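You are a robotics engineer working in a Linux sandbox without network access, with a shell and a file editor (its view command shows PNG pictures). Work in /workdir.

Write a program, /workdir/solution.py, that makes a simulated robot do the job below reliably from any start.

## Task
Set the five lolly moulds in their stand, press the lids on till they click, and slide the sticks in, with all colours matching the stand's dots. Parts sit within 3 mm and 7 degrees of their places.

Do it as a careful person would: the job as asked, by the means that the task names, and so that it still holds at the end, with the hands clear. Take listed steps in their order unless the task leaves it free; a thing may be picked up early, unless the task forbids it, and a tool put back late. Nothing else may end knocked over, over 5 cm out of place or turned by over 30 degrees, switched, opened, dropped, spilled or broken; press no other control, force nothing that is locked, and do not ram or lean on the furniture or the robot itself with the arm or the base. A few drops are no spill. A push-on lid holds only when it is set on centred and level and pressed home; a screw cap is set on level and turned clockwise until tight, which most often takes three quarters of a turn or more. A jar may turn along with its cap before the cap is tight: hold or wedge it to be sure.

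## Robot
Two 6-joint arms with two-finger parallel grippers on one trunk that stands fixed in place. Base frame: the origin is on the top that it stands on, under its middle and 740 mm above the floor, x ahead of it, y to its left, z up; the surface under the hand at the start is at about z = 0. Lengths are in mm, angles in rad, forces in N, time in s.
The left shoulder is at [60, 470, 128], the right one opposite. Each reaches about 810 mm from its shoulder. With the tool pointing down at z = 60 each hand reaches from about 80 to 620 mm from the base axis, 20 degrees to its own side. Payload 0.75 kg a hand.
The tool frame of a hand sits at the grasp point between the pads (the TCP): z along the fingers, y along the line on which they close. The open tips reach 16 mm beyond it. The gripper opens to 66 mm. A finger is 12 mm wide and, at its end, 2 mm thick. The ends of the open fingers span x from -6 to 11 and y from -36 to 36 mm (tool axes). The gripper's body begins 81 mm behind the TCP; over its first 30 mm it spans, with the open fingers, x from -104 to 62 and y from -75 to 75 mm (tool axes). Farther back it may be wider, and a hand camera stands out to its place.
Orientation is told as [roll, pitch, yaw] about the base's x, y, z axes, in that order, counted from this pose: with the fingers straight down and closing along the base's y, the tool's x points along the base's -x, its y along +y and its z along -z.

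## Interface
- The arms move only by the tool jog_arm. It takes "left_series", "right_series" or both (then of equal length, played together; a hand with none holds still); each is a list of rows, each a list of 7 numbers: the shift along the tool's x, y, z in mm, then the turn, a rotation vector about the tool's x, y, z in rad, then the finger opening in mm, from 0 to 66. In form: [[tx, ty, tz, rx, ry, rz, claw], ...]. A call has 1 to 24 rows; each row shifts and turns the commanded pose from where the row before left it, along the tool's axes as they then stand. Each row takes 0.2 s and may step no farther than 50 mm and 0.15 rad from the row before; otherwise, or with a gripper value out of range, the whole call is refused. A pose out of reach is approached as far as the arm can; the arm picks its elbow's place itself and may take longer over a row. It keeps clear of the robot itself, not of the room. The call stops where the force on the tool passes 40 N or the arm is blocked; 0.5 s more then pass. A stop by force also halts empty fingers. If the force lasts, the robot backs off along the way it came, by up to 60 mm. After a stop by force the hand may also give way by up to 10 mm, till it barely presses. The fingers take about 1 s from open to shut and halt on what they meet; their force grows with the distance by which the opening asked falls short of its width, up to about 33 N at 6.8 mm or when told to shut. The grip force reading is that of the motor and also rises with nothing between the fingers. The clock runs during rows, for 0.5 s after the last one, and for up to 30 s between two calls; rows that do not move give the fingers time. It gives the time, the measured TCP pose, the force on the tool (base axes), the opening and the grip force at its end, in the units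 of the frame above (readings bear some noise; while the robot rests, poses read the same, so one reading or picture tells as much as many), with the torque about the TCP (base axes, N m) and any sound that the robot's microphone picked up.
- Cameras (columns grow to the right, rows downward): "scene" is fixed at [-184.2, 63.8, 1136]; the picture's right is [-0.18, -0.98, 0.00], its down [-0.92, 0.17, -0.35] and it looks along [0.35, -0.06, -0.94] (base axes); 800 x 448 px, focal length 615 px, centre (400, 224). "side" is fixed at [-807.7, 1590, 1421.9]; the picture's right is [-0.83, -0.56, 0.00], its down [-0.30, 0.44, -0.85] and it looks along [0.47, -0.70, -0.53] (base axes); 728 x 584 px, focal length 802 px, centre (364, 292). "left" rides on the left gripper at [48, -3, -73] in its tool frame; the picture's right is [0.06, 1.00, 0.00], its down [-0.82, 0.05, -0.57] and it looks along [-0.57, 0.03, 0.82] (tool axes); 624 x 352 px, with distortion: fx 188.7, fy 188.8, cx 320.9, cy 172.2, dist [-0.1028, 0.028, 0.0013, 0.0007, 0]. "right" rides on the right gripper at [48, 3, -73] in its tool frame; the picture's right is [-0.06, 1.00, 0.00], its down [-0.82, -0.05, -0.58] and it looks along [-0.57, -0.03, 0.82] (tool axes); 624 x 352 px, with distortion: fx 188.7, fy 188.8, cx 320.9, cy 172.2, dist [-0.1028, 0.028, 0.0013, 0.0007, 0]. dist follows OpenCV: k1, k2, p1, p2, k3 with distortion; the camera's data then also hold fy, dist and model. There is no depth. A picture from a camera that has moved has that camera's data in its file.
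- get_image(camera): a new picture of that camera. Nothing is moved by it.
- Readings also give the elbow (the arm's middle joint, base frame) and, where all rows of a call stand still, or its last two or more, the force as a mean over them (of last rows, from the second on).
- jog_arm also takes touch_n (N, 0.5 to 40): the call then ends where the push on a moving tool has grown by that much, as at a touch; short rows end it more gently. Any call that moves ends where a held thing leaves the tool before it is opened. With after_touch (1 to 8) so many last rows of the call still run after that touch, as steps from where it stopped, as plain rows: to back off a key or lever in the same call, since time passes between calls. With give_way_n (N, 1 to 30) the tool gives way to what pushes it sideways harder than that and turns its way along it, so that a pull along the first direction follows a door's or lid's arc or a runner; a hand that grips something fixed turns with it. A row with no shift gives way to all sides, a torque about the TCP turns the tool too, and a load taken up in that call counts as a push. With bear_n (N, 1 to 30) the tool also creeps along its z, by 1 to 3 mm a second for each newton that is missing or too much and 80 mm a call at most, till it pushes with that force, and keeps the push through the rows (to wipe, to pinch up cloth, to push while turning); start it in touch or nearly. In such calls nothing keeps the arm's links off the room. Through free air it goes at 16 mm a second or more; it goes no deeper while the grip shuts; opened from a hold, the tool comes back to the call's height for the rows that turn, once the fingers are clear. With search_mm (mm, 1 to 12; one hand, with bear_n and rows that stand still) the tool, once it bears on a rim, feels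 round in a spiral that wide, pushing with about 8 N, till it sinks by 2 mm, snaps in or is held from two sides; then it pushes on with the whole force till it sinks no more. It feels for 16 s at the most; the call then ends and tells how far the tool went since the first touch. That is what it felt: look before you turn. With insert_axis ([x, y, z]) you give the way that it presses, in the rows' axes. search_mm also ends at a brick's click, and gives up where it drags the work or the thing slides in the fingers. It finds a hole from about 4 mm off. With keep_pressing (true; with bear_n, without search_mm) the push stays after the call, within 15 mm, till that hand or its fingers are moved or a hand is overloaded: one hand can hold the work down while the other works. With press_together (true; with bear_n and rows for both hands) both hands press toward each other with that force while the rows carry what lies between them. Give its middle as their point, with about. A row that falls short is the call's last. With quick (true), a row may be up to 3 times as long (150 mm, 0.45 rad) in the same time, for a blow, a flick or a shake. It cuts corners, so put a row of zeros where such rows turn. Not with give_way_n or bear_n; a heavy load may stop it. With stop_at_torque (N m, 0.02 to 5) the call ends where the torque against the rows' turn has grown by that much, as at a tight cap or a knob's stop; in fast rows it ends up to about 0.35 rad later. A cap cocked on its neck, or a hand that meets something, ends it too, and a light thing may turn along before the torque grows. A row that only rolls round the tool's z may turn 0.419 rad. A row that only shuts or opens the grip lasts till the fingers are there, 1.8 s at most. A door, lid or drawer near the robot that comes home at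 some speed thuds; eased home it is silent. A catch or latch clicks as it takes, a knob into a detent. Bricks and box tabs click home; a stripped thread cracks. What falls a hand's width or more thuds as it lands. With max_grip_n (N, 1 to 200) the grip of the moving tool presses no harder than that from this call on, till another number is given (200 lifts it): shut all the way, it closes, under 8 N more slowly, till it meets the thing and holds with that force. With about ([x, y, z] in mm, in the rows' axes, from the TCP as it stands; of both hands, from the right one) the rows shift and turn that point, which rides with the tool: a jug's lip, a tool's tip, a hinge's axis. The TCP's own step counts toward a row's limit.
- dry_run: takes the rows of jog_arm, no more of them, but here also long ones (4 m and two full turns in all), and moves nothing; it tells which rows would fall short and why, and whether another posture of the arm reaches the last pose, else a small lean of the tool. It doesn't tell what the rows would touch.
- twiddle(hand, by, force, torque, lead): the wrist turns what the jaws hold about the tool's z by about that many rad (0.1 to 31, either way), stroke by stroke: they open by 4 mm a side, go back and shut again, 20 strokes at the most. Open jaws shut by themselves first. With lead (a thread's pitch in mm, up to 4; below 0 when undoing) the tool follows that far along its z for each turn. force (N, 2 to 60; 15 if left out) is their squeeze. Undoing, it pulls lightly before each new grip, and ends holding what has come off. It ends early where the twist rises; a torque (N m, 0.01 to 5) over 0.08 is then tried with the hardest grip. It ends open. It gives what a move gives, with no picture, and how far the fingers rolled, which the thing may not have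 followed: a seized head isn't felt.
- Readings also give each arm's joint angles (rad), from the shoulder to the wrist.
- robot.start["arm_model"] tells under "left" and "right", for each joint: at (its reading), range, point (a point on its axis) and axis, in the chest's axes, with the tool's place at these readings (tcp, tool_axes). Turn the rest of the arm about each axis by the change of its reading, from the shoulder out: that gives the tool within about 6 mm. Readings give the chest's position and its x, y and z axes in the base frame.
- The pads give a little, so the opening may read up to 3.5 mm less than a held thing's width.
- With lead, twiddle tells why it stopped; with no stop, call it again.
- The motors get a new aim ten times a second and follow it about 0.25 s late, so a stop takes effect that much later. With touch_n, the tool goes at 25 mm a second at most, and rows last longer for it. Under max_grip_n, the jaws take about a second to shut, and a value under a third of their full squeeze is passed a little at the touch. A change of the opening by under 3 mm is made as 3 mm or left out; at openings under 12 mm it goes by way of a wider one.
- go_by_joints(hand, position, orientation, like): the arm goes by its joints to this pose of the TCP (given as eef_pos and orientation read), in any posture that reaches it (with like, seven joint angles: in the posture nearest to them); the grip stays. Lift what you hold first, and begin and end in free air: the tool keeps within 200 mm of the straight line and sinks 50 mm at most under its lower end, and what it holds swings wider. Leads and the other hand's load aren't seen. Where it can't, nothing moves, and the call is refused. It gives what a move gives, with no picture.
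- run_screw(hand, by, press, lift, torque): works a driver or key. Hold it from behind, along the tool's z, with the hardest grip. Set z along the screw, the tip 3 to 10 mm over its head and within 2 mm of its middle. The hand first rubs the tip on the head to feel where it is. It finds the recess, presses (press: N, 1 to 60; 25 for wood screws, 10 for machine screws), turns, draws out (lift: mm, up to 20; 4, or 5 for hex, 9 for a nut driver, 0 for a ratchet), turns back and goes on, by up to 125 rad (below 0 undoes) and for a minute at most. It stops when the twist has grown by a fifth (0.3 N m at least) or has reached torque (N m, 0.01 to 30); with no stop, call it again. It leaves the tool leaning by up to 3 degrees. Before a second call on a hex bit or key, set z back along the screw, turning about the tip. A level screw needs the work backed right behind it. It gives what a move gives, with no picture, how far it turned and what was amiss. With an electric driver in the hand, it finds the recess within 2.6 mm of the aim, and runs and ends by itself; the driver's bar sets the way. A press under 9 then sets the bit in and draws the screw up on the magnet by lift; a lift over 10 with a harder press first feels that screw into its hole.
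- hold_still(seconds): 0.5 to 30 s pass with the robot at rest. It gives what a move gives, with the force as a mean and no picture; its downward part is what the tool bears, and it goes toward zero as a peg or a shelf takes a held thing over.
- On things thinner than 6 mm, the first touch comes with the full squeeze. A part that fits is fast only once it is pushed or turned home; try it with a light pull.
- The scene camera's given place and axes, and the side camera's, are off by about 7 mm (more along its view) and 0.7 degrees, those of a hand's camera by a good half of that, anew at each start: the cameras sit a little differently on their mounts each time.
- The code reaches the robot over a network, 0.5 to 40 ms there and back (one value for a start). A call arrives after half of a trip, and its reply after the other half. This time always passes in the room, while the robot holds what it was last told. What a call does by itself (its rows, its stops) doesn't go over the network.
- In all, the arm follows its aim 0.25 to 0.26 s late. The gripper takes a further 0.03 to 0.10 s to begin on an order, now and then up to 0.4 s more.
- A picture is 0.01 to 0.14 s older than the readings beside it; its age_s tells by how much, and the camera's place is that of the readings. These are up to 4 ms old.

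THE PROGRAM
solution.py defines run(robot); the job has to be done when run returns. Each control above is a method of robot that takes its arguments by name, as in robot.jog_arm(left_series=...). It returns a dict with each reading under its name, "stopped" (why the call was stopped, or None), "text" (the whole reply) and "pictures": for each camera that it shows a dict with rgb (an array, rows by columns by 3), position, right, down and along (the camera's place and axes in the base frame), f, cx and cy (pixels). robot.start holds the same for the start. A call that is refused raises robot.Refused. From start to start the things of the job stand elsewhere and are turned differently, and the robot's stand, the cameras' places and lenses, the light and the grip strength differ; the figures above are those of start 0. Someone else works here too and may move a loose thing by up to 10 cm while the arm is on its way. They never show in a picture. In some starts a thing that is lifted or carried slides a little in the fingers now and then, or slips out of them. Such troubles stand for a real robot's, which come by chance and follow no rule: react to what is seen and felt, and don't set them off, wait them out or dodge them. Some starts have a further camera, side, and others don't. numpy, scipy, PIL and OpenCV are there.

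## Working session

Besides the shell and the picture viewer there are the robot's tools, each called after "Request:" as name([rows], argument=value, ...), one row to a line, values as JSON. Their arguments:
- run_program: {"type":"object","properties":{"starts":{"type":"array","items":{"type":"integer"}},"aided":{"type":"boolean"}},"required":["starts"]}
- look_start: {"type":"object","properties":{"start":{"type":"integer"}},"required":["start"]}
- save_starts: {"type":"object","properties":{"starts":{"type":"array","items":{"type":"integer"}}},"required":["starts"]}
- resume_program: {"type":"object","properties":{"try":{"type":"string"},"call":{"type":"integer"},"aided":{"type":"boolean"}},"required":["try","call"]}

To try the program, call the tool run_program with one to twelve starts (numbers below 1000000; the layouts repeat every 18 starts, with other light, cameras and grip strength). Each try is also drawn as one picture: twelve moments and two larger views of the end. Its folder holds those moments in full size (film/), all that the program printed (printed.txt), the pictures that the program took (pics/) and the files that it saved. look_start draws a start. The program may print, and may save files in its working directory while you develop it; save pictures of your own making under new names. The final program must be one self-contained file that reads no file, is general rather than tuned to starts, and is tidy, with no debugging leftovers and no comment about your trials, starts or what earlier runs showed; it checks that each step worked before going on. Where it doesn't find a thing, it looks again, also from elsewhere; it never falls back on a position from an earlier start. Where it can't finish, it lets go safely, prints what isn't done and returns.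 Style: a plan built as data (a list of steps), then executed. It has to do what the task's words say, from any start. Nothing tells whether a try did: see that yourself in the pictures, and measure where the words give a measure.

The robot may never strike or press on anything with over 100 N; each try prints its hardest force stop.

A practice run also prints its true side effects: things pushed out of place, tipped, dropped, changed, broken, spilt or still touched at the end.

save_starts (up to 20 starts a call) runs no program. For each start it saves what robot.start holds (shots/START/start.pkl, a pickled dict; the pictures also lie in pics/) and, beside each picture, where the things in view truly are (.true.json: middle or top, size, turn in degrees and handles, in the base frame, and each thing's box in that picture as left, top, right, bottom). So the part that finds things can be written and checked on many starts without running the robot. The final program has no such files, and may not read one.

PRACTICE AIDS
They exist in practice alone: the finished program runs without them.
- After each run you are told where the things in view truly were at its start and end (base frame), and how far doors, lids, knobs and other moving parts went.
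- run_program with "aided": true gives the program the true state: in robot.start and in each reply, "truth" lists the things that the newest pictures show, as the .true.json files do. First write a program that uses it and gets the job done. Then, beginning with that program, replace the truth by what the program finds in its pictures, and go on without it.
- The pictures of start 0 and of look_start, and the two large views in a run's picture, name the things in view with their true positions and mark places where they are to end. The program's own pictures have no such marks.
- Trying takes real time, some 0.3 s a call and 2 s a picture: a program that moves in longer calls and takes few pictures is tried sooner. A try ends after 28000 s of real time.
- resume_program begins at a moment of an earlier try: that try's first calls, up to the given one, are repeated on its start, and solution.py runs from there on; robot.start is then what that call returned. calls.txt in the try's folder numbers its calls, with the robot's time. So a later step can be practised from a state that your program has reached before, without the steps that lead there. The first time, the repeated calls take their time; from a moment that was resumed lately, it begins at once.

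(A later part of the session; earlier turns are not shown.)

```bash
cd /workdir && cat src/e_stand.py src/f_finding.py src/g_room.py src/h_job.py
```

```text
# ---------------------------------------------------------------- the stand, and calibrating by its dots

STAND_TOP = 84.0
SLOTS = np.array([100.0, 50.0, 0.0, -50.0, -100.0])
DOT_RADIUS = 5.8
DOTS = np.array([(x, y, STAND_TOP) for y in SLOTS for x in (-34.5, 34.5)])
DOT_MARKS = [Mark((DOT_RADIUS, DOT_RADIUS, DOT_RADIUS, STAND_TOP), dot[:2], 1.2) for dot in DOTS]
SLOT_MARKS = [Mark((21.75, 12.75, 4.6, STAND_TOP), (0, y), 2.5) for y in SLOTS]
STAND_FACE = Shape([], DOT_MARKS + SLOT_MARKS)

STAND = Kind("stand", Shape([Loft((44, 135, 1, 0), (44, 135, 1, STAND_TOP), 8)]),
             [box((-44, 44), (-135, 135), (0, STAND_TOP)), box((-50, 50), (-135, 135), (0, 3))])

Spot = namedtuple("Spot", "pixel hue place")


def find_spots(view):
    """Round patches of colour that would be about a dot's size at the height of the stand's top."""
    spots = []
    for level in (0.2, 0.33, 0.45):
        count, labels, boxes, _ = cv2.connectedComponentsWithStats(((view.strength > level) & (view.value > 45)).astype(np.uint8))
        for k in range(1, count):
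            x, y, w, h, area = boxes[k]
            if not 10 < area < 1500 or min(x, y) < 4 or x + w + 4 > view.size[0] or y + h + 4 > view.size[1]:
                continue
            window = np.s_[y - 4:y + h + 4, x - 4:x + w + 4]
            core = (labels[window] == k).astype(np.uint8)
            near, around = (cv2.dilate(core, np.ones((n, n), np.uint8)) > 0 for n in (5, 7))
            if not view.clear[window][near].all():
                continue
            tone = view.rgb[window] - view.rgb[window].mean(2, keepdims=True)
            inner = (core > 0) & (view.strength[window] >= np.median(view.strength[window][core > 0]))
            ground = np.median(tone[around & ~near], axis=0)
            own = np.median(tone[inner], axis=0) - ground
            share = np.clip((tone[near] - ground) @ own / (own @ own + 1e-6), 0, 1)
            pixels = np.argwhere(near)[:, ::-1] + [x - 4, y - 4]
            if share.sum() < 8:
                continue
            middle = share @ pixels / share.sum()
            places = view.at_height(np.r_[[middle], pixels[share > 0.5]], STAND_TOP)
            radii = 2 * np.sqrt(np.abs(np.linalg.eigvalsh(np.cov(places[1:, :2].T)))) if len(places) > 4 else np.zeros(2)
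            if 0.7 * DOT_RADIUS < radii[0] and radii[1] < min(1.45 * DOT_RADIUS, 1.45 * radii[0]) \
                    and all(norm(middle - spot.pixel) > 4 for spot in spots):
                hue = np.median((view.hue[window][inner] + 60) % 360 - 60)
                spots.append(Spot(middle, hue, places[0]))
    return spots


def match_dots(spots, hues=None):
    """The stand's pose and which spot is which dot, from a pair of like spots and those that line up with it.

    Without the slots' hues, every slot has to show a dot.
    """
    places, seen = np.array([spot.place for spot in spots]), np.array([spot.hue for spot in spots])
    best = (0, None, {})
    for a in range(len(spots)):
        for b in range(len(spots)):
            span = places[b] - places[a]
            if span[0] <= 0 or not 55 < norm(span) < 85 or abs(seen[a] - seen[b]) > 14:
                continue
            for slot in range(len(SLOTS)):
                R, size = rz(heading(span)), norm(span) / (DOTS[1, 0] - DOTS[0, 0])
                expected = places[a] + size * (DOTS - DOTS[2 * slot]) @ R.T
                gaps = norm(expected[:, None] - places[None]) / (5 + 0.13 * norm(expected - places[a]))[:, None]
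                if hues is not None:
                    gaps += np.abs(np.repeat(hues, 2)[:, None] - seen[None]) > np.where(seen < 80, 12, 35)
                pairs = {dot: spots[k] for dot, k in enumerate(gaps.argmin(1)) if gaps[dot, k] < 1}
                score = len(pairs) - gaps.min(1)[list(pairs)].sum() / 4
                if score > best[0] and (hues is not None or len({dot // 2 for dot in pairs}) == len(SLOTS)):
                    middle = np.mean([spot.place - R @ DOTS[dot] for dot, spot in pairs.items()], axis=0)
                    best = (score, pose(middle * [1, 1, 0], R), pairs)
    return best[1:] if len(best[2]) >= (7 if hues is None else 4) else (None, {})


def calibrate(arms, sightings, stand):
    """Find the arms' joint offsets, their cameras' mounts and the stand's pose from views of the dots.

    Gives the stand's pose and the median miss in pixels.
    """
    per_arm = np.r_[np.full(6, 0.05), np.full(3, 4.0), np.full(3, 0.006)]
    scale = np.r_[200.0, 200.0, 0.5, np.tile(per_arm, len(arms))]

    def unpack(values):
        values = values * scale
        own = {arm.side: (v[:6], from_vector(v[6:]) @ arm.given_mount) for arm, v in zip(arms, values[3:].reshape(-1, 12))}
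        return stand @ pose((*values[:2], 0), rz(values[2])), own

    def misses(values):
        place, own = unpack(values)
        found = []
        for view, pairs in sightings:
            offsets, mount = own[view.side]
            dots = apply(inv(forward(view.side, view.read + offsets) @ mount) @ place, DOTS[list(pairs)])
            found.append(view.lens_map(dots) - [spot.pixel for spot in pairs.values()])
        return np.r_[np.concatenate(found).ravel(), 0.2 * values]

    values = np.r_[np.zeros(3), np.concatenate([np.r_[arm.offsets, np.zeros(6)] for arm in arms])] / scale
    for loss, tolerance in (("soft_l1", 2.0), ("cauchy", 0.5)):
        values = least_squares(misses, values, loss=loss, f_scale=tolerance, max_nfev=40).x
    place, own = unpack(values)
    for arm in arms:
        arm.offsets, arm.mount = own[arm.side]
    return place, np.median(np.abs(misses(values)[:-len(values)]))


# ---------------------------------------------------------------- finding things

# A way for a part to rest: its pose when its middle is over the origin, the turn after which it looks the same
# again, and the height and half sizes of the patch that it makes when seen from above.
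Rest = namedtuple("Rest", "kind pose period height half")
QUARTER_TURN = turned(rz(np.pi / 2))
MOULD_LYING = Rest(MOULD, pose((0, 0, 12), rx(0.07 - np.pi / 2)) @ shift(z=MOULD_LENGTH / 2), 2 * np.pi, 21.0, (20, 42.5))
LID_UPRIGHT = Rest(LID, np.eye(4), np.pi, 12.0, (27, 18))
STICK_STANDING = Rest(STICK, shift(z=STICK_TOP), np.pi, 97.0, (12, 7))
RESTS = [MOULD_LYING, LID_UPRIGHT, STICK_STANDING,
         Rest(MOULD, pose((0, 0, 20.6), rx(0.085 - np.pi / 2)) @ shift(z=MOULD_LENGTH / 2) @ QUARTER_TURN, 2 * np.pi, 34.0, (13, 42.5)),
         Rest(MOULD, shift(z=MOULD_LENGTH), np.pi, 80.0, (23, 14)),
         Rest(LID, pose((0, 0, LID_HEIGHT), rx(np.pi)), np.pi, 12.0, (27, 18)),
         Rest(LID, pose((0, 0, 17), rx(-np.pi / 2)) @ shift(z=-LID_HEIGHT / 2), 2 * np.pi, 26.0, (27, 11)),
         Rest(STICK, pose((0, 0, 5), rx(-np.pi / 2)) @ shift(z=HANDLE / 2), 2 * np.pi, 8.0, (10, 22)),
         Rest(STICK, pose((0, 0, 10), rx(-np.pi / 2)) @ shift(z=HANDLE / 2) @ QUARTER_TURN, 2 * np.pi, 16.0, (6, 22))]
CARD_LEANING = pose((0, 0, 3), ry(-np.pi / 3)) @ shift(x=148.5)
TABLE = np.array([(-60.0, -660.0), (660.0, 300.0)])


def grid(low, high, step):
    xs, ys = (np.arange(a, b + step / 2, step) for a, b in zip(low, high))
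    return np.stack(np.meshgrid(xs, ys, [0.0], indexing="ij"), -1)[:, :, 0]


def patches(rest, colour, views, behind, region):
    """Poses at which these views, laid over one another from above, show the part's patch; the plainest first."""
    step = 2.5
    points = grid(*region, step) + [0, 0, rest.height]
    rises, count = np.zeros((2, *points.shape[:2])), np.zeros(points.shape[:2])
    for view in views:
        seen = view.sees(points.reshape(-1, 3), behind).reshape(count.shape)
        weight = seen * unit(view.eye - points)[..., 2].clip(0) ** 4
        rise = 8 * np.array(np.gradient(cv2.GaussianBlur(view.sample(view.tint(colour), view.project(points)), (0, 0), 0.8)))
        rises += weight * rise / np.maximum(np.hypot(*rise), 1)
        count += weight
    rises /= count + 0.08
    inflow = -(np.gradient(rises[0], axis=0) + np.gradient(rises[1], axis=1)).astype(np.float32)
    turns, size = np.arange(0, np.pi, np.pi / 18), step * np.ceil(np.hypot(*rest.half) / step)
    window = grid((-size, -size), (size, size), step)
    masks = [np.clip(0.5 + (rest.half - np.abs(window @ rz(turn))[..., :2]).min(2) / step, 0, 1) for turn in turns]
    scores = np.array([cv2.filter2D(inflow, -1, mask) for mask in masks]) * step / (4 * sum(rest.half))
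    plain, width = scores.max(0), 2 * int(1.5 * min(rest.half) / step) + 1
    peaks = np.argwhere((plain > 0.2) & (plain == cv2.dilate(plain, np.ones((width, width), np.uint8))))
    peaks = sorted(map(tuple, peaks), key=lambda peak: -plain[peak])
    return [pose(points[i, j] * [1, 1, 0], rz(turns[scores[:, i, j].argmax()])) for i, j in peaks]


def best_views(views, place, behind, count=3):
    """The views that show this place from nearest and most from above."""
    about = place + np.array([(0, 0, 0), (18, 0, 0), (-18, 0, 0), (0, 18, 0), (0, -18, 0)])
    merits = [view.sees(about, behind).mean() ** 2 * (view.eye - place)[2] / norm(view.eye - place) ** 2.5 for view in views]
    return [views[k] for k in np.argsort(merits)[::-1][:count] if merits[k] > 0.25 * max(merits)]


def fit_resting(rest, guess, views, colour, behind):
    middle = guess @ inv(rest.pose) @ shift(z=rest.height)
    shape = Shape(STICK.shape.solids[:1]) if rest is STICK_STANDING else rest.kind.shape     # the holder hides the blade
    return fit(shape, guess, views, leeway(6, 2, 0.15, 0.01), 8, colour, behind, frame=middle)


def find(rest, colour, views, behind, region=TABLE, most=1):
    """Parts that rest in this way, as fits, the best first."""
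    found = []
    for place in patches(rest, colour, views, behind, region)[:most + 2]:
        showing = best_views(views, apply(place, (0, 0, rest.height)), behind)
        if showing and all(apart(other.pose @ inv(rest.pose), place)[0] > 2 * min(rest.half) for other in found):
            twins = [place @ rest.pose, place @ HALF_TURN @ rest.pose][:round(rest.period / np.pi)]
            best = max((fit_resting(rest, twin, showing, colour, behind) for twin in twins), key=lambda result: result.match)
            found += [best] if best.match > 0.5 and best.count > 30 else []
    return sorted(found, key=lambda result: -result.match)[:most]


def find_card(views, stand):
    """The instruction card, which leans back somewhere beyond the stand and is lighter than what surrounds it."""
    middle = apply(stand.pose, (220, 0, 0))
    views = best_views(views, middle + [40, 0, 70], [stand], 6)
    poses = [pose(middle, rz(turn)) @ CARD_LEANING for turn in np.arange(-0.24, 0.25, 0.03)]
    shifts = grid((-150, -160), (110, 160), 7.0).reshape(-1, 3)
    rim, outward = (column[::2] for column in (CARD.shape.solids[0].top, CARD.shape.solids[0].normals))
    total, count = np.zeros((2, len(poses), len(shifts)))
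    for k, T in enumerate(poses):
        for view in views:
            inner, outer = (view.project(apply(T, rim + side * outward) + shifts[:, None]) for side in (-6, 6))
            seen = view.shows(inner) & view.shows(outer)
            total[k] += np.sum(seen * np.clip(2 * (view.sample(view.tint(None), inner) - view.sample(view.tint(None), outer)), -1, 1), 1)
            count[k] += seen.sum(1)
    scores = total / (count + 20)
    turn, move = np.unravel_index(scores.argmax(), scores.shape)
    T = pose(shifts[move]) @ poses[turn]
    result = fit(CARD.shape, T, views, leeway(8, 1, 0.04, 0.005), 12, frame=T @ inv(CARD_LEANING))
    return Thing(CARD, result.pose) if scores.max() > 0.3 else None


def find_sticks(views, behind):
    """The holder and the sticks in it, from the row that the plainest sticks make."""
    seats = np.array([(0, k * STICK_PITCH, 0) for k in range(-2, 3)])
    tops = [result.pose[:3, 3] * [1, 1, 0] for colour in HUES for result in find(STICK_STANDING, colour, views, behind)]
    best = (0.0, None, None)
    for a, b in combinations(tops, 2):
        steps = round(norm(b - a) / STICK_PITCH)
        for first in range(len(seats) - steps) if steps and abs(norm(b - a) - steps * STICK_PITCH) < 4 else ():
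            R = rz(heading(b - a) - np.pi / 2)
            T = pose((a + b - R @ (seats[first] + seats[first + steps])) / 2, R)
            handles = apply(T, seats + [0, 0, STICK_TOP - 8])
            showing = best_views(views, handles[2], behind, 4)
            tints = np.array([sum(view.sample(view.tint(colour), view.project(handles)) * view.sees(handles, behind)
                                  for view in showing) for colour in HUES]) / max(len(showing), 1)
            colours, places = linear_sum_assignment(-tints)
            best = max(best, (tints[colours, places].mean(), T, places), key=lambda entry: entry[0])
    score, T, places = best
    if score < 0.45:
        return None, []
    misses = [(seat, top) for seat in seats for top in apply(inv(T), tops) if norm(top - seat) < 8]
    slope, offset = np.polyfit([seat[1] for seat, _ in misses], [top[0] for _, top in misses], 1)
    T = T @ pose((offset, np.mean([top[1] - seat[1] for seat, top in misses]), 0), rz(-slope))
    return Thing(HOLDER, T), [Thing(STICK, T @ pose(seats[k]) @ STICK_STANDING.pose, colour) for colour, k in zip(HUES, places)]


# ---------------------------------------------------------------- keeping clear

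FINGER_SECTIONS = np.array([(-81, -32, 29, 27), (-38, -30, 24, 24), (-25, -21, 19, 18.5), (16, -5, 10, 2.5)])   # z, x from, x to, thickness
HAND_BOXES = [box((-28, 22), (-75, 75), (-106, -81)), box((22, 64), (-22, 22), (-112, -66)),
              box((-116, -28), (-23, 23), (-140, -86)), box((-34, 34), (-34, 34), (-235, -106))]
FINGER_POINTS = np.concatenate([box_points(box((low, high), (0, thickness), (z, z))) for z in np.r_[-81:-20:12, -16:17:4]
                                for low, high, thickness in [[np.interp(z, FINGER_SECTIONS[:, 0], c) for c in FINGER_SECTIONS.T[1:]]]])
HAND_POINTS = np.concatenate([box_points(corners, 16) for corners in HAND_BOXES])
HAND_KIND = Kind("hand", None, HAND_BOXES + [box((-32, 29), (-60, 60), (-81, 16))])
DRUMS = [(0, 0, 46, 70), (0, 0, 30, 900)] + [(60, y, radius, top) for y in (-470, 470) for radius, top in ((100, 10), (62, 150))]
TRUNK = Thing(Kind("trunk", None, [box((x - a * radius, x + a * radius), (y - b * radius, y + b * radius), (0, top))
                                   for x, y, radius, top in DRUMS for a, b in ((1, 0.42), (0.77, 0.77), (0.42, 1))]), np.eye(4))
HOME = {"right": hand_down(300, -400, 290, 0.3), "left": hand_down(280, 350, 290, -0.5)}
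ROOMY = 22.0


def hand_points(opening, load=None):
    """Points on the hand, and on what it holds, in the tool's frame."""
    finger = FINGER_POINTS + [0, opening / 2, 0]
    held = [apply(load.grip, box_points(corners)) for corners in load.thing.kind.boxes] if load else []
    return np.concatenate([finger, finger * [1, -1, 1], HAND_POINTS, *held])


def gap(points, things):
    """The least distance from these points to these things; below 0 if a point is inside one."""
    least, middle = 100.0, (points.min(0) + points.max(0)) / 2
    reach = norm(points - middle).max()
    for thing in things:
        to_own = inv(thing.pose)
        for corners in thing.kind.boxes:
            centre, half = corners.mean(0), np.diff(corners, axis=0)[0] / 2
            if norm(np.maximum(np.abs(apply(to_own, middle) - centre) - half, 0)) < reach + least:
                over = np.abs(apply(to_own, points) - centre) - half
                least = min(least, (norm(np.maximum(over, 0)) + np.minimum(over.max(1), 0)).min())
    return least


def raised(arm, q, height):
    """The same posture with the tool at least this high, drawn in as far as that needs."""
    T = forward(arm.side, q)
    inward = unit((shoulder(arm.side) - T[:3, 3]) * [1, 1, 0])
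    for back in range(0, 260, 20):
        higher = arm.solve(pose(inward * back + [0, 0, max(height - T[2, 3], 0)]) @ T)
        if higher is not None and np.abs(higher - q).max() < 1.5:
            return higher
    return q


def swing(side, start, goal, pace=36.0):
    """Joint angles along the straight line between two postures, easing in and out."""
    poses = [forward(side, q) for q in np.linspace(start, goal, 7)]
    length = sum(max(distance, 330 * angle) for distance, angle in map(apart, poses, poses[1:]))
    steps = np.minimum(np.arange(int(length / pace) + 2) + 1, 2.0)
    shares = np.cumsum(np.minimum(steps, steps[::-1]))
    return [start + (goal - start) * share for share in shares / shares[-1]]


def route(arm, goal, things):
    """A way to these joint angles that keeps clear of the things: straight if that will do, else over them, else None."""
    points = hand_points(max(arm.width, arm.opening), arm.load)

    def clear(q):
        placed = apply(forward(arm.side, q), points)
        return min(gap(placed, things), placed[:, 2].min() + 10)

    start, home = arm.joints, arm.solve(HOME[arm.side])
    lowest = min(forward(arm.side, q)[2, 3] for q in (start, goal))
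    needed = min(ROOMY, clear(start), clear(goal)) - 1.5
    ways = [[]] + [[raised(arm, start, height), raised(arm, goal, height)] for height in (lowest + 70, 220, 300)]
    ways += [[ways[k][0], home, ways[k][1]] for k in (2, 3)]
    tight = []
    for way in ways:
        stops = [start] + way + [goal]
        path = [q for a, b in zip(stops, stops[1:]) if np.abs(a - b).max() > 1e-6 for q in swing(arm.side, a, b)]
        least = min(map(clear, path), default=needed)
        if least < needed:
            tight.append((least, path))
        elif arm.can_follow(path):
            return path
    for least, path in sorted(tight, key=lambda pair: -pair[0]):
        if least >= min(needed - 2, 8) and arm.can_follow(path):
            return path
    return None


SIGHT = np.array([-0.12, 0.0, 0.993])     # from the camera to the middle of what the fingers leave in view, tool axes


def leaning(yaw, lean, toward):
    """The tool's axes with the fingers down, turned by yaw, and then leant so that they point toward a heading."""
    return rz(toward) @ ry(-lean) @ rz(yaw - toward) @ DOWN


def gaze(arm, target, distance, axes):
    """The tool's pose with these axes from which the camera has the target in view."""
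    return pose(np.asarray(target) - axes @ (distance * SIGHT + arm.mount[:3, 3]), axes)


def bearing(arm, place):
    return heading(np.asarray(place) - shoulder(arm.side))


# ---------------------------------------------------------------- the job

Load = namedtuple("Load", "thing grip")     # a held thing and its pose in the tool's frame
UNSEEN = Thing(Kind("what is not yet surveyed", None, [box((-100, 900), (-900, 900), (0, 150)),
                                                       box((560, 900), (-900, 900), (0, 270))]), np.eye(4))
# Views of the stand: the tool's turn from the arm's bearing, its lean, the lean's heading from the bearing, the distance.
CALIBRATION_VIEWS = {
    "right": [(-0.9, 0.0, 0, 190), (0.6, 0.0, 0, 270), (1.7, 0.35, 1.6, 230), (0.6, 0.5, 0, 230), (-0.9, 0.4, -1.6, 240),
              (-2.2, 0.2, 3.1, 200), (-0.9, 0.45, 1.2, 250)],
    "left": [(0, 0.7, 0, 300), (0.9, 0.55, 0, 230), (0, 0.6, 0.6, 220), (-1.2, 0.6, 0, 280), (0, 0.6, -0.6, 250),
             (0, 0.9, 0, 240)]}

SURVEY = {"right": [(130, -540), (100, -330), (150, -130), (330, -330), (310, -520), (500, -500), (480, -330), (470, -150)],
          "left": [(460, 120), (450, -60), (300, 120), (290, -30), (150, 120), (150, -60)]}
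OTHER_KIT = Thing(Kind("other work", None, [box((250, 600), (330, 800), (0, 150)), box((450, 800), (250, 800), (0, 270))]), np.eye(4))
MOULD_AREA = np.array([(0.0, -300.0), (640.0, 300.0)])


class Cell:
    """The two arms and what is known of the table."""

    def __init__(self, robot):
        self.arms = self.right, self.left = Arm(robot, "right"), Arm(robot, "left")
        self.fixtures, self.parts = [TRUNK, UNSEEN], []
        self.stand, self.hues, self.colours = None, None, None      # with the hue and the colour of each slot
        self.holder, self.holes = None, {}                          # stick -> its pose in the holder
        self.placed = {}                                            # (kind's name, slot) -> part
        self.chance = np.random.default_rng(0)

    def other(self, arm):
        return self.left if arm is self.right else self.right

    def things(self, *but):
        for arm in self.arms:
            if arm.load:
                arm.load.thing.pose = arm.tool @ arm.load.grip
        return [thing for thing in self.fixtures + self.parts if not thing.lost and thing not in but]

    def screens(self, *but):
        """What may hide something else from view."""
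        return [thing for thing in self.things(*but) if thing.kind.shape]

    def around(self, arm):
        """What this arm must keep clear of."""
        return self.things(arm.load and arm.load.thing) + [Thing(HAND_KIND, self.other(arm).tool)]

    def loose(self, kind, colour=None):
        return [part for part in self.parts if part.kind is kind and part.colour == colour and part not in self.placed.values()]

    def way_to(self, arm, T):
        goal = arm.solve(T)
        return None if goal is None else route(arm, goal, self.around(arm))

    def travel(self, arm, T):
        way = self.way_to(arm, T)
        if way is None:
            raise Trouble(f"the {arm.side} arm has no clear way there")
        arm.follow(way, rest=1)

    def park(self, arm):
        if apart(arm.tool, HOME[arm.side])[0] > 25:
            self.travel(arm, HOME[arm.side])

    def view_of(self, arm, target, distance, turn=0.0, lean=0.0, toward=0.0):
        """Look at a place as asked, or else from farther off or more aslant, as reach and room allow."""
        ahead, points = bearing(arm, target), hand_points(arm.width, arm.load)
        choices = product(np.arange(-0.6, 0.9, 0.1), range(-60, 150, 20))
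        for slant, back in sorted(choices, key=lambda choice: abs(choice[0]) + abs(choice[1]) / 400):
            T = gaze(arm, target, distance + back, rz(ahead) @ ry(-slant) @ leaning(turn, lean, toward))
            if arm.solve(T, margin=0.12) is not None and gap(apply(T, points), self.around(arm)) > ROOMY:
                if way := self.way_to(arm, T):
                    arm.follow(way, rest=1)
                    return arm.look()
        return None

    def views_over(self, arm, places, distance=330, height=10):
        """Views from above, each from a little elsewhere than any before it."""
        targets = [(*(place + self.chance.uniform(-15, 15, 2)), height) for place in np.reshape(places, (-1, 2))]
        views = [self.view_of(arm, target, distance, turn=-bearing(arm, target)) for target in targets]
        return [view for view in views if view]


def get_ready(cell):
    for arm in (cell.left, cell.right):
        arm.white = white_balance([arm.robot.start["pictures"][arm.side]["rgb"]])
        arm.reset_aim()
        cell.park(arm)


def find_stand(cell):
    """Find the stand and its colours, and calibrate both arms on its dots."""
    arms, sightings = cell.arms, []
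    for y, x in product((-220, -60, -380), (335, 410, 250)):
        for view in cell.views_over(cell.right, (x, y), 300, STAND_TOP):
            cell.right.white = white_balance([view.raw])
            view.update(cell.right)
            place, pairs = match_dots(find_spots(view))
            sightings += [(view, pairs)] if pairs else []
        if sightings:
            break
    else:
        raise Trouble("the stand was not found")
    cell.hues = np.array([np.mean([spot.hue for dot, spot in pairs.items() if dot // 2 == slot]) for slot in range(len(SLOTS))])
    cell.colours = [list(HUES)[rank] for rank in np.argsort(np.argsort(cell.hues))]
    for count, arm in enumerate(arms, 1):
        for turn, lean, toward, distance in CALIBRATION_VIEWS[arm.side]:
            target = apply(place, (0, 0 if arm is cell.right else 40, STAND_TOP))
            view = cell.view_of(arm, target, distance, turn, lean, toward)
            if view:
                arm.white = white_balance([v.raw for v, _ in sightings if v.side == arm.side] + [view.raw])
                view.update(arm)
                _, pairs = match_dots(find_spots(view), cell.hues)
                sightings += [(view, pairs)] if pairs else []
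        place, miss = calibrate(arms[:count], sightings, place)
        if miss > 0.6 or sum(view.side == arm.side for view, _ in sightings) < 3:
            raise Trouble(f"the {arm.side} arm could not be calibrated")
        cell.park(arm)
    cell.stand = Thing(STAND, place)


def survey(cell):
    """Find the card, the sticks, the lids and the moulds."""
    views = {"right": [], "left": []}
    for _ in range(2):
        for arm in cell.arms:
            views[arm.side] += cell.views_over(arm, SURVEY[arm.side])
            cell.park(arm)
        card = find_card(views["right"] + views["left"], cell.stand)
        behind = [cell.stand, card] if card else [cell.stand]
        cell.holder, sticks = find_sticks(views["right"], behind)
        if card and sticks:
            break
    if not sticks:
        raise Trouble("the sticks were not found")
    behind.append(cell.holder)
    cell.fixtures, cell.parts = [TRUNK, OTHER_KIT, *behind], sticks
    cell.holes = {stick: inv(cell.holder.pose) @ stick.pose for stick in sticks}
    for rest, colour, side, area, count in [(LID_UPRIGHT, colour, "right", TABLE, 1) for colour in HUES] + [
            (MOULD_LYING, None, "left", MOULD_AREA, len(SLOTS))]:
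        found = find(rest, colour, views[side], behind + sticks, area, count)
        cell.parts = cell.parts + [Thing(rest.kind, result.pose, colour) for result in found]
        cell.parts += [Thing(rest.kind, shift(*area.mean(0)), colour, lost=True) for _ in range(count - len(found))]
```

```bash
cd /workdir && cat src/i_handling.py src/j_fitting.py src/z_run.py
```

```text
# ---------------------------------------------------------------- seeking a lost part

def middle(kind, T):
    return apply(T, (0, 0, -MOULD_LENGTH / 2) if kind is MOULD else kind.boxes[0].mean(0))


def nearer_arm(cell, place):
    return cell.left if place[1] > -90 else cell.right


def sightings(cell, part, views, area):
    """Fits of the part in these views, in any of its rests, on the table or on a top; the best first."""
    levels = [(0.0, area), (HOLDER_TOP, cell.holder), (STAND_TOP, cell.stand)]
    levels += [(level, cell.stand) for name, level in (("mould", 99.0), ("lid", 111.5)) if any(key[0] == name for key in cell.placed)]
    found = []
    for level, support in levels:
        if level:
            corners = apply(support.pose, box_points(support.kind.boxes[0], 300))[:, :2]
            support = np.clip([corners.min(0), corners.max(0)], *area)
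        for rest in RESTS:
            if rest.kind is part.kind and np.diff(support, axis=0).min() > 10 and not (level and rest is STICK_STANDING):
                raised_rest = rest._replace(pose=shift(z=level) @ rest.pose, height=rest.height + level) if level else rest
                found += find(raised_rest, part.colour, views, cell.screens(), support + np.array([[-30], [30]]), 2)
    free = [result for result in found if gap(middle(part.kind, result.pose)[None], cell.things(cell.holder)) > 0]
    return sorted(free, key=lambda result: -result.match)


def look_closely(cell, part, place):
    """The part's pose, if it is plainly seen about this place from near by."""
    arm = nearer_arm(cell, place)
    cell.park(cell.other(arm))
    turn = -bearing(arm, place)
    views = [cell.view_of(arm, place + (0, aside, 0), 190, turn + twist) for aside, twist in ((-70, 0), (70, 0), (0, 1.2))]
    views = [view for view in views if view]
    fits = [fit(part.kind.shape, guess.pose, views, leeway(4, 5, 0.1, 0.15), 10, part.colour, cell.screens(),
                frame=pose(middle(part.kind, guess.pose)))
            for guess in sightings(cell, part, views, np.array([place[:2] - 25, place[:2] + 25]))[:6]] if views else []
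    best = max(fits, key=lambda result: result.match, default=None)
    return best.pose if best and best.match > 0.65 else None


def search(cell, part):
    """Look for a lost part where it last was, then round about, then all over the table."""
    last, views, tried = middle(part.kind, part.pose)[:2], [], []
    ring = [last + 130 * np.array([np.cos(a), np.sin(a)]) for a in np.arange(6) * np.pi / 3]
    for places, reach in (([last + (0, 50), last - (0, 50)], 200), (ring, 300), (SURVEY["right"] + SURVEY["left"], 1000)):
        for arm in cell.arms:
            if mine := [place for place in places if nearer_arm(cell, place) is arm]:
                cell.park(cell.other(arm))
                views += cell.views_over(arm, mine)
        for guess in sightings(cell, part, views, np.clip([last - reach, last + reach], *TABLE))[:5]:
            place = middle(part.kind, guess.pose)
            if all(norm(place - other) > 25 for other in tried):
                tried.append(place)
                T = look_closely(cell, part, place)
                if T is not None:
                    part.pose, part.lost = T, False
                    return
    raise Trouble(f"the {part} was not found")


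# ---------------------------------------------------------------- picking up and handing over

Grip = namedtuple("Grip", "pose opening cost")      # the part's pose in the tool's frame; how wide to open for it
HOVER = 75.0
PAD = 3.5                                           # the pads' middle along the tool's x
PADS = shift(PAD, 0, 8)
FIRM, GENTLE = 18.0, 10.0                           # the squeeze for fitting a part and for passing it on
FROM_TOP, FROM_BELOW, FROM_SIDE = np.diag([1.0, -1.0, -1.0]), np.eye(3), np.array([[0, 0, 1], [1, 0, 0], [0, 1, 0]])
MEETINGS = [pose((260, 50, 165), leaning(*np.radians([120, 45, 30]))),       # where the right hand takes over
            pose((260, 0, 150), leaning(*np.radians([90, 90, 90])))]


def grips(axes, quarter, depth, along, openings, most_tilt=0.0, most_lean=0.0):
    """Grips with the part's origin at this depth and this far along the tool's x, the first opening the best.

    The hand may also be tilted about the line on which it closes, and leant along that line.
    """
    tilts, leans = np.unique(np.linspace(-most_tilt, most_tilt, 7)), np.unique(np.linspace(-most_lean, most_lean, 5))
    found = [Grip(shift(PAD, 0, depth + 6 * abs(tilt) + 0.4 * opening * abs(lean)) @ turned(rx(lean) @ ry(tilt))
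                  @ pose((along, 0, 0), axes @ rz(turn * np.pi / 2)), opening, 20 * abs(tilt) + 30 * abs(lean) + 2.5 * rank)
             for turn, tilt, lean, (rank, opening) in product((quarter, quarter + 2), tilts, leans, enumerate(openings))]
    about = PADS @ HALF_TURN @ inv(PADS)
    return found + [grip._replace(pose=about @ grip.pose) for grip in found if axes is FROM_SIDE]


GRIPS = {"mould": grips(FROM_TOP, 0, 1, 0, (48, 38)) + grips(FROM_TOP, 1, 1, 0, (OPEN,))
         + grips(FROM_SIDE, 0, 8, 50, (OPEN, 55, 47), 0.3, 0.2) + grips(FROM_SIDE, 1, 5, 50, (48, 32), 0.3, 0.2),
         "lid": grips(FROM_TOP, 0, 19, 0, (54, 44), 0.45, 0.2) + grips(FROM_TOP, 1, 19, 0, (OPEN, 61), 0.45, 0.16)
         + grips(FROM_BELOW, 0, 2, 0, (54, 44), 0.45) + grips(FROM_BELOW, 1, 2, 0, (OPEN, 61), 0.45)
         + grips(FROM_SIDE, 0, 8, -LID_HEIGHT / 2, (OPEN, 61), 0.3),
         "stick": grips(FROM_TOP, 0, -4, 0, (24, 19)) + grips(FROM_TOP, 1, -4, 0, (38,))
         + grips(FROM_SIDE, 0, 12.5, 36, (40, 28), 0.3, 0.1) + grips(FROM_SIDE, 1, 8, 36, (30, 20), 0.3, 0.2)}


def across(grip):
    """Which of the part's axes the fingers close along."""
    return np.abs(grip[1, :3]).argmax()


def squared(grip):
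    """The pose in the tool's frame that a part takes as the pads square it up and centre it."""
    axis = grip[:3, across(grip)]
    grip = PADS @ turned(Rotation.from_rotvec(np.cross(axis * np.sign(axis[1]), (0, 1, 0))).as_matrix()) @ inv(PADS) @ grip
    return shift(y=-grip[1, 3]) @ grip


def serves(arm, grip):
    """Whether the right hand can fit a part that it holds like this, or the left hand can pass it on."""
    up = grip[:3, 2]
    return up[2] < -0.7 if arm.side == "right" else max(up[0], up[2]) > 0.7


def rank_grips(cell, part):
    """The grips from above that a hand can reach, as (merit, arm, grip), the roomiest and plainest first."""
    ranked, things = [], cell.things(part)
    for grip in GRIPS[part.kind.name]:
        T = part.pose @ inv(grip.pose)
        poses = [T, T @ shift(z=-HOVER / 2), T @ shift(z=-HOVER), shift(z=HOVER) @ T]
        arms = [arm for arm in cell.arms if T[2, 2] < -0.75 and all(arm.solve(at, 0.1) is not None for at in poses)]
        if arms:
            points = hand_points(grip.opening)
            room = min(gap(apply(at, points), things) for at in poses[:3])
            for arm in arms if room > 1.5 else ():
                q = arm.solve(T)
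                cost = grip.cost + 0.3 * abs(q[5] - q[0]) + 1.5 * (across(grip.pose) == 0) + 9 * (not serves(arm, grip.pose))
                ranked.append((min(room, 12) - cost, arm, grip))
    return sorted(ranked, key=lambda entry: -entry[0])


def choose_grip(cell, part):
    for _, arm, grip in rank_grips(cell, part)[:150]:
        cell.park(cell.other(arm))
        T = part.pose @ inv(grip.pose)
        way = cell.way_to(arm, T @ shift(z=-HOVER))
        if way is not None and arm.can_follow(way + [inverse(arm.side, T), inverse(arm.side, T @ shift(z=6))]):
            return arm, grip
    raise Trouble(f"there is no way to grip the {part}")


def locate(cell, part, view, within):
    """Refine a resting part's pose."""
    result = fit(part.kind.shape, part.pose, [view], leeway(within / 2, 2, within / 100, 0.01), within, part.colour,
                 cell.screens(part), frame=pose(middle(part.kind, part.pose)))
    if result.match < 0.58 or result.count < 30:
        part.lost = True
        raise Trouble(f"the {part} is not where it was")
    part.pose = result.pose


def measure_hold(arm, view):
    """Measure how the held part sits in the fingers, where it may have slid or swung. Tells whether it was seen."""
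    part, fits = arm.load.thing, []
    for swing_by, slide in product((0, -0.25, 0.25, -0.5, 0.5), (0, 10)):
        guess = view.tool @ PADS @ pose((0, 0, slide), ry(swing_by)) @ inv(PADS) @ squared(arm.load.grip)
        fits.append(fit(part.kind.shape, guess, [view], [4, 1.5, 4, 0.015, 0.12, 0.015], 12, part.colour, frame=view.tool @ PADS))
        if fits[0].match > 0.78:
            break
    best = max(fits, key=lambda result: result.match + 0.04 * (result is fits[0]))
    if best.match > 0.55:
        arm.load = Load(part, inv(view.tool) @ best.pose)
    return best.match > 0.55


def close_on(arm, part, grip, squeeze):
    """Shut the fingers on a part that lies between them."""
    size = np.diff(part.kind.boxes[0], axis=0)[0, across(grip.pose)]
    arm.grip(0, max_grip_n=squeeze)
    if not max(size - 11, 6) < arm.width < size + 3:
        arm.grip(grip.opening)
        raise Trouble(f"the {part} was not between the fingers")
    arm.load = Load(part, squared(inv(arm.tool) @ part.pose))


def let_go(arm, by=8.0, back=45.0):
    """Open the fingers a little and draw the hand back."""
    part = arm.load.thing
    part.pose, arm.load = arm.tool @ arm.load.grip, None
    arm.grip(min(arm.width + by, OPEN))
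    arm.move(arm.tool @ shift(z=-back), pace=20, rest=1)


def pick(cell, part):
    arm, grip = choose_grip(cell, part)
    tool_at = lambda back: part.pose @ inv(grip.pose) @ shift(z=-back)
    arm.opening = grip.opening
    cell.travel(arm, tool_at(HOVER))
    for within, back in ((20, 36), (10, 1)):
        locate(cell, part, arm.look(), within)
        arm.move(tool_at(back), pace=18, rest=1)
    arm.settle(tool_at(0), 1.5)
    close_on(arm, part, grip, FIRM if arm is cell.right and serves(arm, grip.pose) else GENTLE)
    arm.move(shift(z=HOVER) @ tool_at(0), pace=20, rest=1)


def put_down(cell, arm):
    """Set the held part on a free spot of the table that both hands reach."""
    cell.park(cell.other(arm))
    measure_hold(arm, arm.look())
    part, points, choices = arm.load.thing, hand_points(OPEN, arm.load), []
    for rest, twin, yaw in product(RESTS, (np.eye(4), HALF_TURN), np.radians([0, 30, -30, 90, -90, 180])):
        T = turned(rz(yaw)) @ rest.pose @ twin @ inv(arm.load.grip)
        for spot in grid((140, -40), (340, 60), 33).reshape(-1, 3) if rest.kind is part.kind and T[2, 2] < -0.8 else ():
            there = pose(spot) @ T
            if all(arm.solve(at, 0.1) is not None for at in (there, there @ shift(z=-HOVER), shift(z=HOVER) @ there)):
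                room = gap(apply(there, points), cell.things(part))
                choices += [(min(room, 40) - 5 * abs(yaw) - norm(spot - (240, 0, 0)) / 30, there)] if room > 8 else []
    if not choices:
        raise Trouble(f"there is no free spot for the {part}")
    there = max(choices, key=lambda choice: choice[0])[1]
    cell.travel(arm, shift(z=HOVER) @ there)
    arm.move(shift(z=22) @ there, pace=18, rest=1)
    grip = arm.load.grip
    measure_hold(arm, arm.look())
    arm.move(shift(z=-1) @ there @ grip @ inv(arm.load.grip), pace=8, rest=1, free=False)
    let_go(arm, 12, HOVER)


def plan_meeting(cell):
    """How the right hand is to grip what the left one holds, and the left hand's pose for that."""
    giver, held = cell.left, cell.left.load
    choices = [(grip, meeting @ grip.pose @ inv(held.grip)) for meeting in MEETINGS for grip in GRIPS[held.thing.kind.name]
               if grip.cost < 0.1 and serves(cell.right, grip.pose) and across(grip.pose) != across(held.grip)]
    for grip, T in sorted(choices, key=lambda choice: choice[1][2, 2] + choice[1][1, 2]):
        if giver.solve(T @ shift(z=-70), 0.1) is not None and cell.way_to(giver, T) is not None:
            return grip, T
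    raise Trouble(f"the {held.thing} cannot be passed on")


def hand_over(cell):
    """Pass what the left hand holds to the right hand, which takes it by its top."""
    giver, taker, part = cell.left, cell.right, cell.left.load.thing
    cell.park(taker)
    grip, T = plan_meeting(cell)
    cell.travel(giver, T)
    if not measure_hold(giver, giver.look()):
        raise Trouble(f"the {part} is not seen in the fingers")
    tool_at = lambda back: giver.tool @ giver.load.grip @ inv(grip.pose) @ shift(z=-back)
    taker.opening = grip.opening
    cell.travel(taker, tool_at(80))
    taker.move(tool_at(36), pace=20, rest=1)
    result = fit(part.kind.shape, giver.tool @ giver.load.grip, [taker.look()], leeway(5, 5, 0.02, 0.03), 16, part.colour)
    if result.match < 0.6:
        raise Trouble(f"the {part} is not seen in the other hand")
    part.pose = result.pose
    taker.move(result.pose @ inv(grip.pose) @ shift(z=-24), pace=15)
    taker.move(result.pose @ inv(grip.pose), pace=15, rest=1)
    taker.settle(result.pose @ inv(grip.pose), 1.5)
    close_on(taker, part, grip, FIRM)
    let_go(giver, 20, 70)
    cell.park(giver)


def fetch(cell, part):
    """Get a part into the right hand, held by its top."""
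    if part.lost:
        search(cell, part)
    for _ in range(8):
        arm = next((arm for arm in cell.arms if arm.load), None)
        if arm is None:
            pick(cell, part)
        elif not serves(arm, arm.load.grip):
            put_down(cell, arm)
        elif arm is cell.left:
            hand_over(cell)
        else:
            return
    raise Trouble(f"the {part} could not be brought into the right hand")


# ---------------------------------------------------------------- fitting the parts

# How a part sits: on what, how far its origin is above that one's, how far it sinks after it enters, and its lowest point.
Seat = namedtuple("Seat", "under height depth lowest")
SEATS = {"mould": Seat(None, STAND_TOP + COLLAR, MOULD_LENGTH - COLLAR, -MOULD_LENGTH),
         "lid": Seat("mould", -4.5, 4.5, 0.0),
         "stick": Seat("lid", LID_FLOOR + HANDLE, STICK_LENGTH - HANDLE, -STICK_LENGTH)}
PRESS_GRIP = pose((PAD, 0, 16 + LID_FLOOR), FROM_ABOVE)     # a lid, when the fingertips stand in its tray


def seat_pose(cell, name, slot):
    seat = SEATS[name]
    base = cell.placed[seat.under, slot].pose if seat.under else cell.stand.pose @ shift(y=SLOTS[slot])
    return base @ shift(z=seat.height)


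def move_stand(cell, T):
    for part in cell.placed.values():
        part.pose = T @ inv(cell.stand.pose) @ part.pose
    cell.stand.pose = T


def locate_stand(cell, view):
    result = fit(STAND_FACE, cell.stand.pose, [view], leeway(3, 2, 0.02), 6, behind=cell.screens(cell.stand),
                 frame=cell.stand.pose @ shift(z=STAND_TOP))
    if result.match < 0.5:
        raise Trouble("the stand is not where it was")
    move_stand(cell, result.pose)


def locate_seated(cell, part, slot, view):
    """Refine the pose of a part that should be in its seat. Tells whether it is."""
    seat = seat_pose(cell, part.kind.name, slot)
    result = fit(part.kind.shape, seat, [view], leeway(1.5, 1, 0.03, 0.01), 4, part.colour, cell.screens(part))
    distance, angle = apart(seat, result.pose)
    off = to_vector(inv(seat) @ result.pose)
    part.pose = seat @ pose((*off[:2], 0), rz(off[5]))
    return result.match > 0.5 and distance < 2.5 and angle < 0.07


def facing(cell, arm, T, grip, lift):
    """Of a seat's two poses that look the same, the one that suits the hand better."""
    def merit(twin):
        tool = twin @ inv(grip)
        q = arm.solve(shift(z=lift) @ tool, 0.15)
        return -np.inf if q is None or arm.solve(tool, 0.15) is None else -abs(q[5])
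    return max((np.eye(4), HALF_TURN), key=lambda half: merit(T @ half))


def insert(cell, part, slot):
    """Lower the part that the right hand holds into its seat, and let go."""
    arm, name = cell.right, part.kind.name
    seat = SEATS[name]
    half = facing(cell, arm, seat_pose(cell, name, slot), arm.load.grip, seat.depth + 30)
    tool_at = lambda height: seat_pose(cell, name, slot) @ half @ shift(z=height) @ inv(arm.load.grip)
    height_now = lambda: (inv(seat_pose(cell, name, slot)) @ arm.tool @ arm.load.grip)[2, 3]
    cell.travel(arm, tool_at(seat.depth + 38) @ shift(x=-45))
    view = check_hold(cell, arm)
    locate_stand(cell, view)
    if seat.under and not locate_seated(cell, cell.placed[seat.under, slot], slot, view):
        raise Trouble(f"the {cell.placed[seat.under, slot]} is not seen in its seat")
    arm.follow(arm.line_to(tool_at(seat.depth + 22), 20))
    arm.move(tool_at(seat.depth + 5), pace=10, rest=1)
    arm.settle(tool_at(seat.depth + 4), 0.9, apply(arm.load.grip, (0, 0, seat.lowest)), tries=4)
    arm.move(tool_at(seat.depth - 8), pace=5, rest=1, free=False)
    if height_now() > seat.depth - 2.8:
        raise Trouble(f"the {part} caught on the rim")
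    if seat.depth > 8:
        arm.move(tool_at(-3), pace=10, rest=1, free=False)
        if height_now() > 3.5:
            raise Trouble(f"the {part} did not go all the way in")
    let_go(arm)
    if part.kind is STICK:      # from straight above, its outline is lost against its lid
        cell.travel(arm, pose(cell.stand.pose[:3, 1] * (-70 if slot < 2 else 70)) @ arm.tool)
    view = arm.look()
    locate_stand(cell, view)
    if not locate_seated(cell, part, slot, view):
        part.lost = True
        raise Trouble(f"the {part} is not in its seat")
    cell.placed[name, slot] = part


def set_mould(cell, slot):
    def readiness(mould):
        held = any(arm.load and arm.load.thing is mould for arm in cell.arms)
        handy = not mould.lost and choose_grip(cell, cell.left, mould, SIDE_GRIPS["mould"]) is not None
        return held, not mould.lost, handy, -norm(middle(mould) - MEETING[:3, 3])
    loose = cell.loose(MOULD)
    mould = next((mould for mould in loose if mould.lost), None) or max(loose, key=readiness)
    fetch(cell, mould)
    insert(cell, mould, slot)


def set_lid(cell, slot):
    lid, = cell.loose(LID, cell.colours[slot])
    fetch(cell, lid)
    insert(cell, lid, slot)


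def press_lid(cell, slot):
    """Press on the lid's tray with the fingertips, ever harder, till it clicks."""
    arm, lid = cell.right, cell.placed["lid", slot]
    half = nearer_twin(lid.pose, arm.tool @ PRESS_GRIP) if abs(arm.tool[:3, 0] @ lid.pose[:3, 0]) > 0.9 else None
    T = (lid.pose @ facing(cell, arm, lid.pose, PRESS_GRIP, 40) if half is None else half) @ inv(PRESS_GRIP)
    arm.opening, arm.heard = 13.0, ""
    cell.travel(arm, T @ shift(z=-30))
    arm.move(T @ shift(z=-11), pace=10, rest=1)
    arm.settle(T @ shift(z=-10), 1.8, tries=3)
    for depth in (6, 11, 15, 18, 21, 24):
        arm.move(T @ shift(z=depth), pace=8, rest=2, free=False)
        if "snap" in arm.heard or arm.reply["right_wrist_force"][2] > 31:
            break
    arm.move(T @ shift(z=-40), pace=15, free=False)
    if "snap" not in arm.heard:
        raise Trouble(f"the {lid} did not click")


def slide_stick(cell, slot):
    stick, = cell.loose(STICK, cell.colours[slot])
    fetch(cell, stick)
    insert(cell, stick, slot)


def clear_hands(cell):
    for arm in cell.arms:
        cell.travel(arm, HOME[arm.side])


def recover(cell):
    """Note what has left the fingers, and draw the hands back into free air."""
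    for arm in cell.arms:
        arm.send([], rest=2)
        if arm.load and arm.width < 5:
            arm.load.thing.pose, arm.load.thing.lost, arm.load = arm.tool @ arm.load.grip, True, None
            arm.grip(30)
        if cell.room_at(arm, arm.tool) < ROOMY:
            arm.move(arm.tool @ shift(z=-60), pace=15, free=False)


# ---------------------------------------------------------------- the plan

Step = namedtuple("Step", "action slot")
TRIES = 5

PLAN = ([Step(get_ready, None), Step(find_stand, None), Step(survey, None)]
        + [Step(set_mould, slot) for slot in range(len(SLOTS))]
        + [Step(action, slot) for slot in range(len(SLOTS)) for action in (set_lid, press_lid)]
        + [Step(slide_stick, slot) for slot in range(len(SLOTS))]
        + [Step(clear_hands, None)])


def carry_out(cell, step):
    """Try a step, and again after a mishap. Tells whether it was done."""
    for _ in range(TRIES):
        try:
            step.action(cell) if step.slot is None else step.action(cell, step.slot)
            return True
        except Trouble as trouble:
            print(f"{step.action.__name__} {step.slot}: {trouble}")
            recover(cell)
    return False


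def run(robot):
    cell = Cell(robot)
    for step in PLAN:
        if not carry_out(cell, step):
            print("not done")
            return
```

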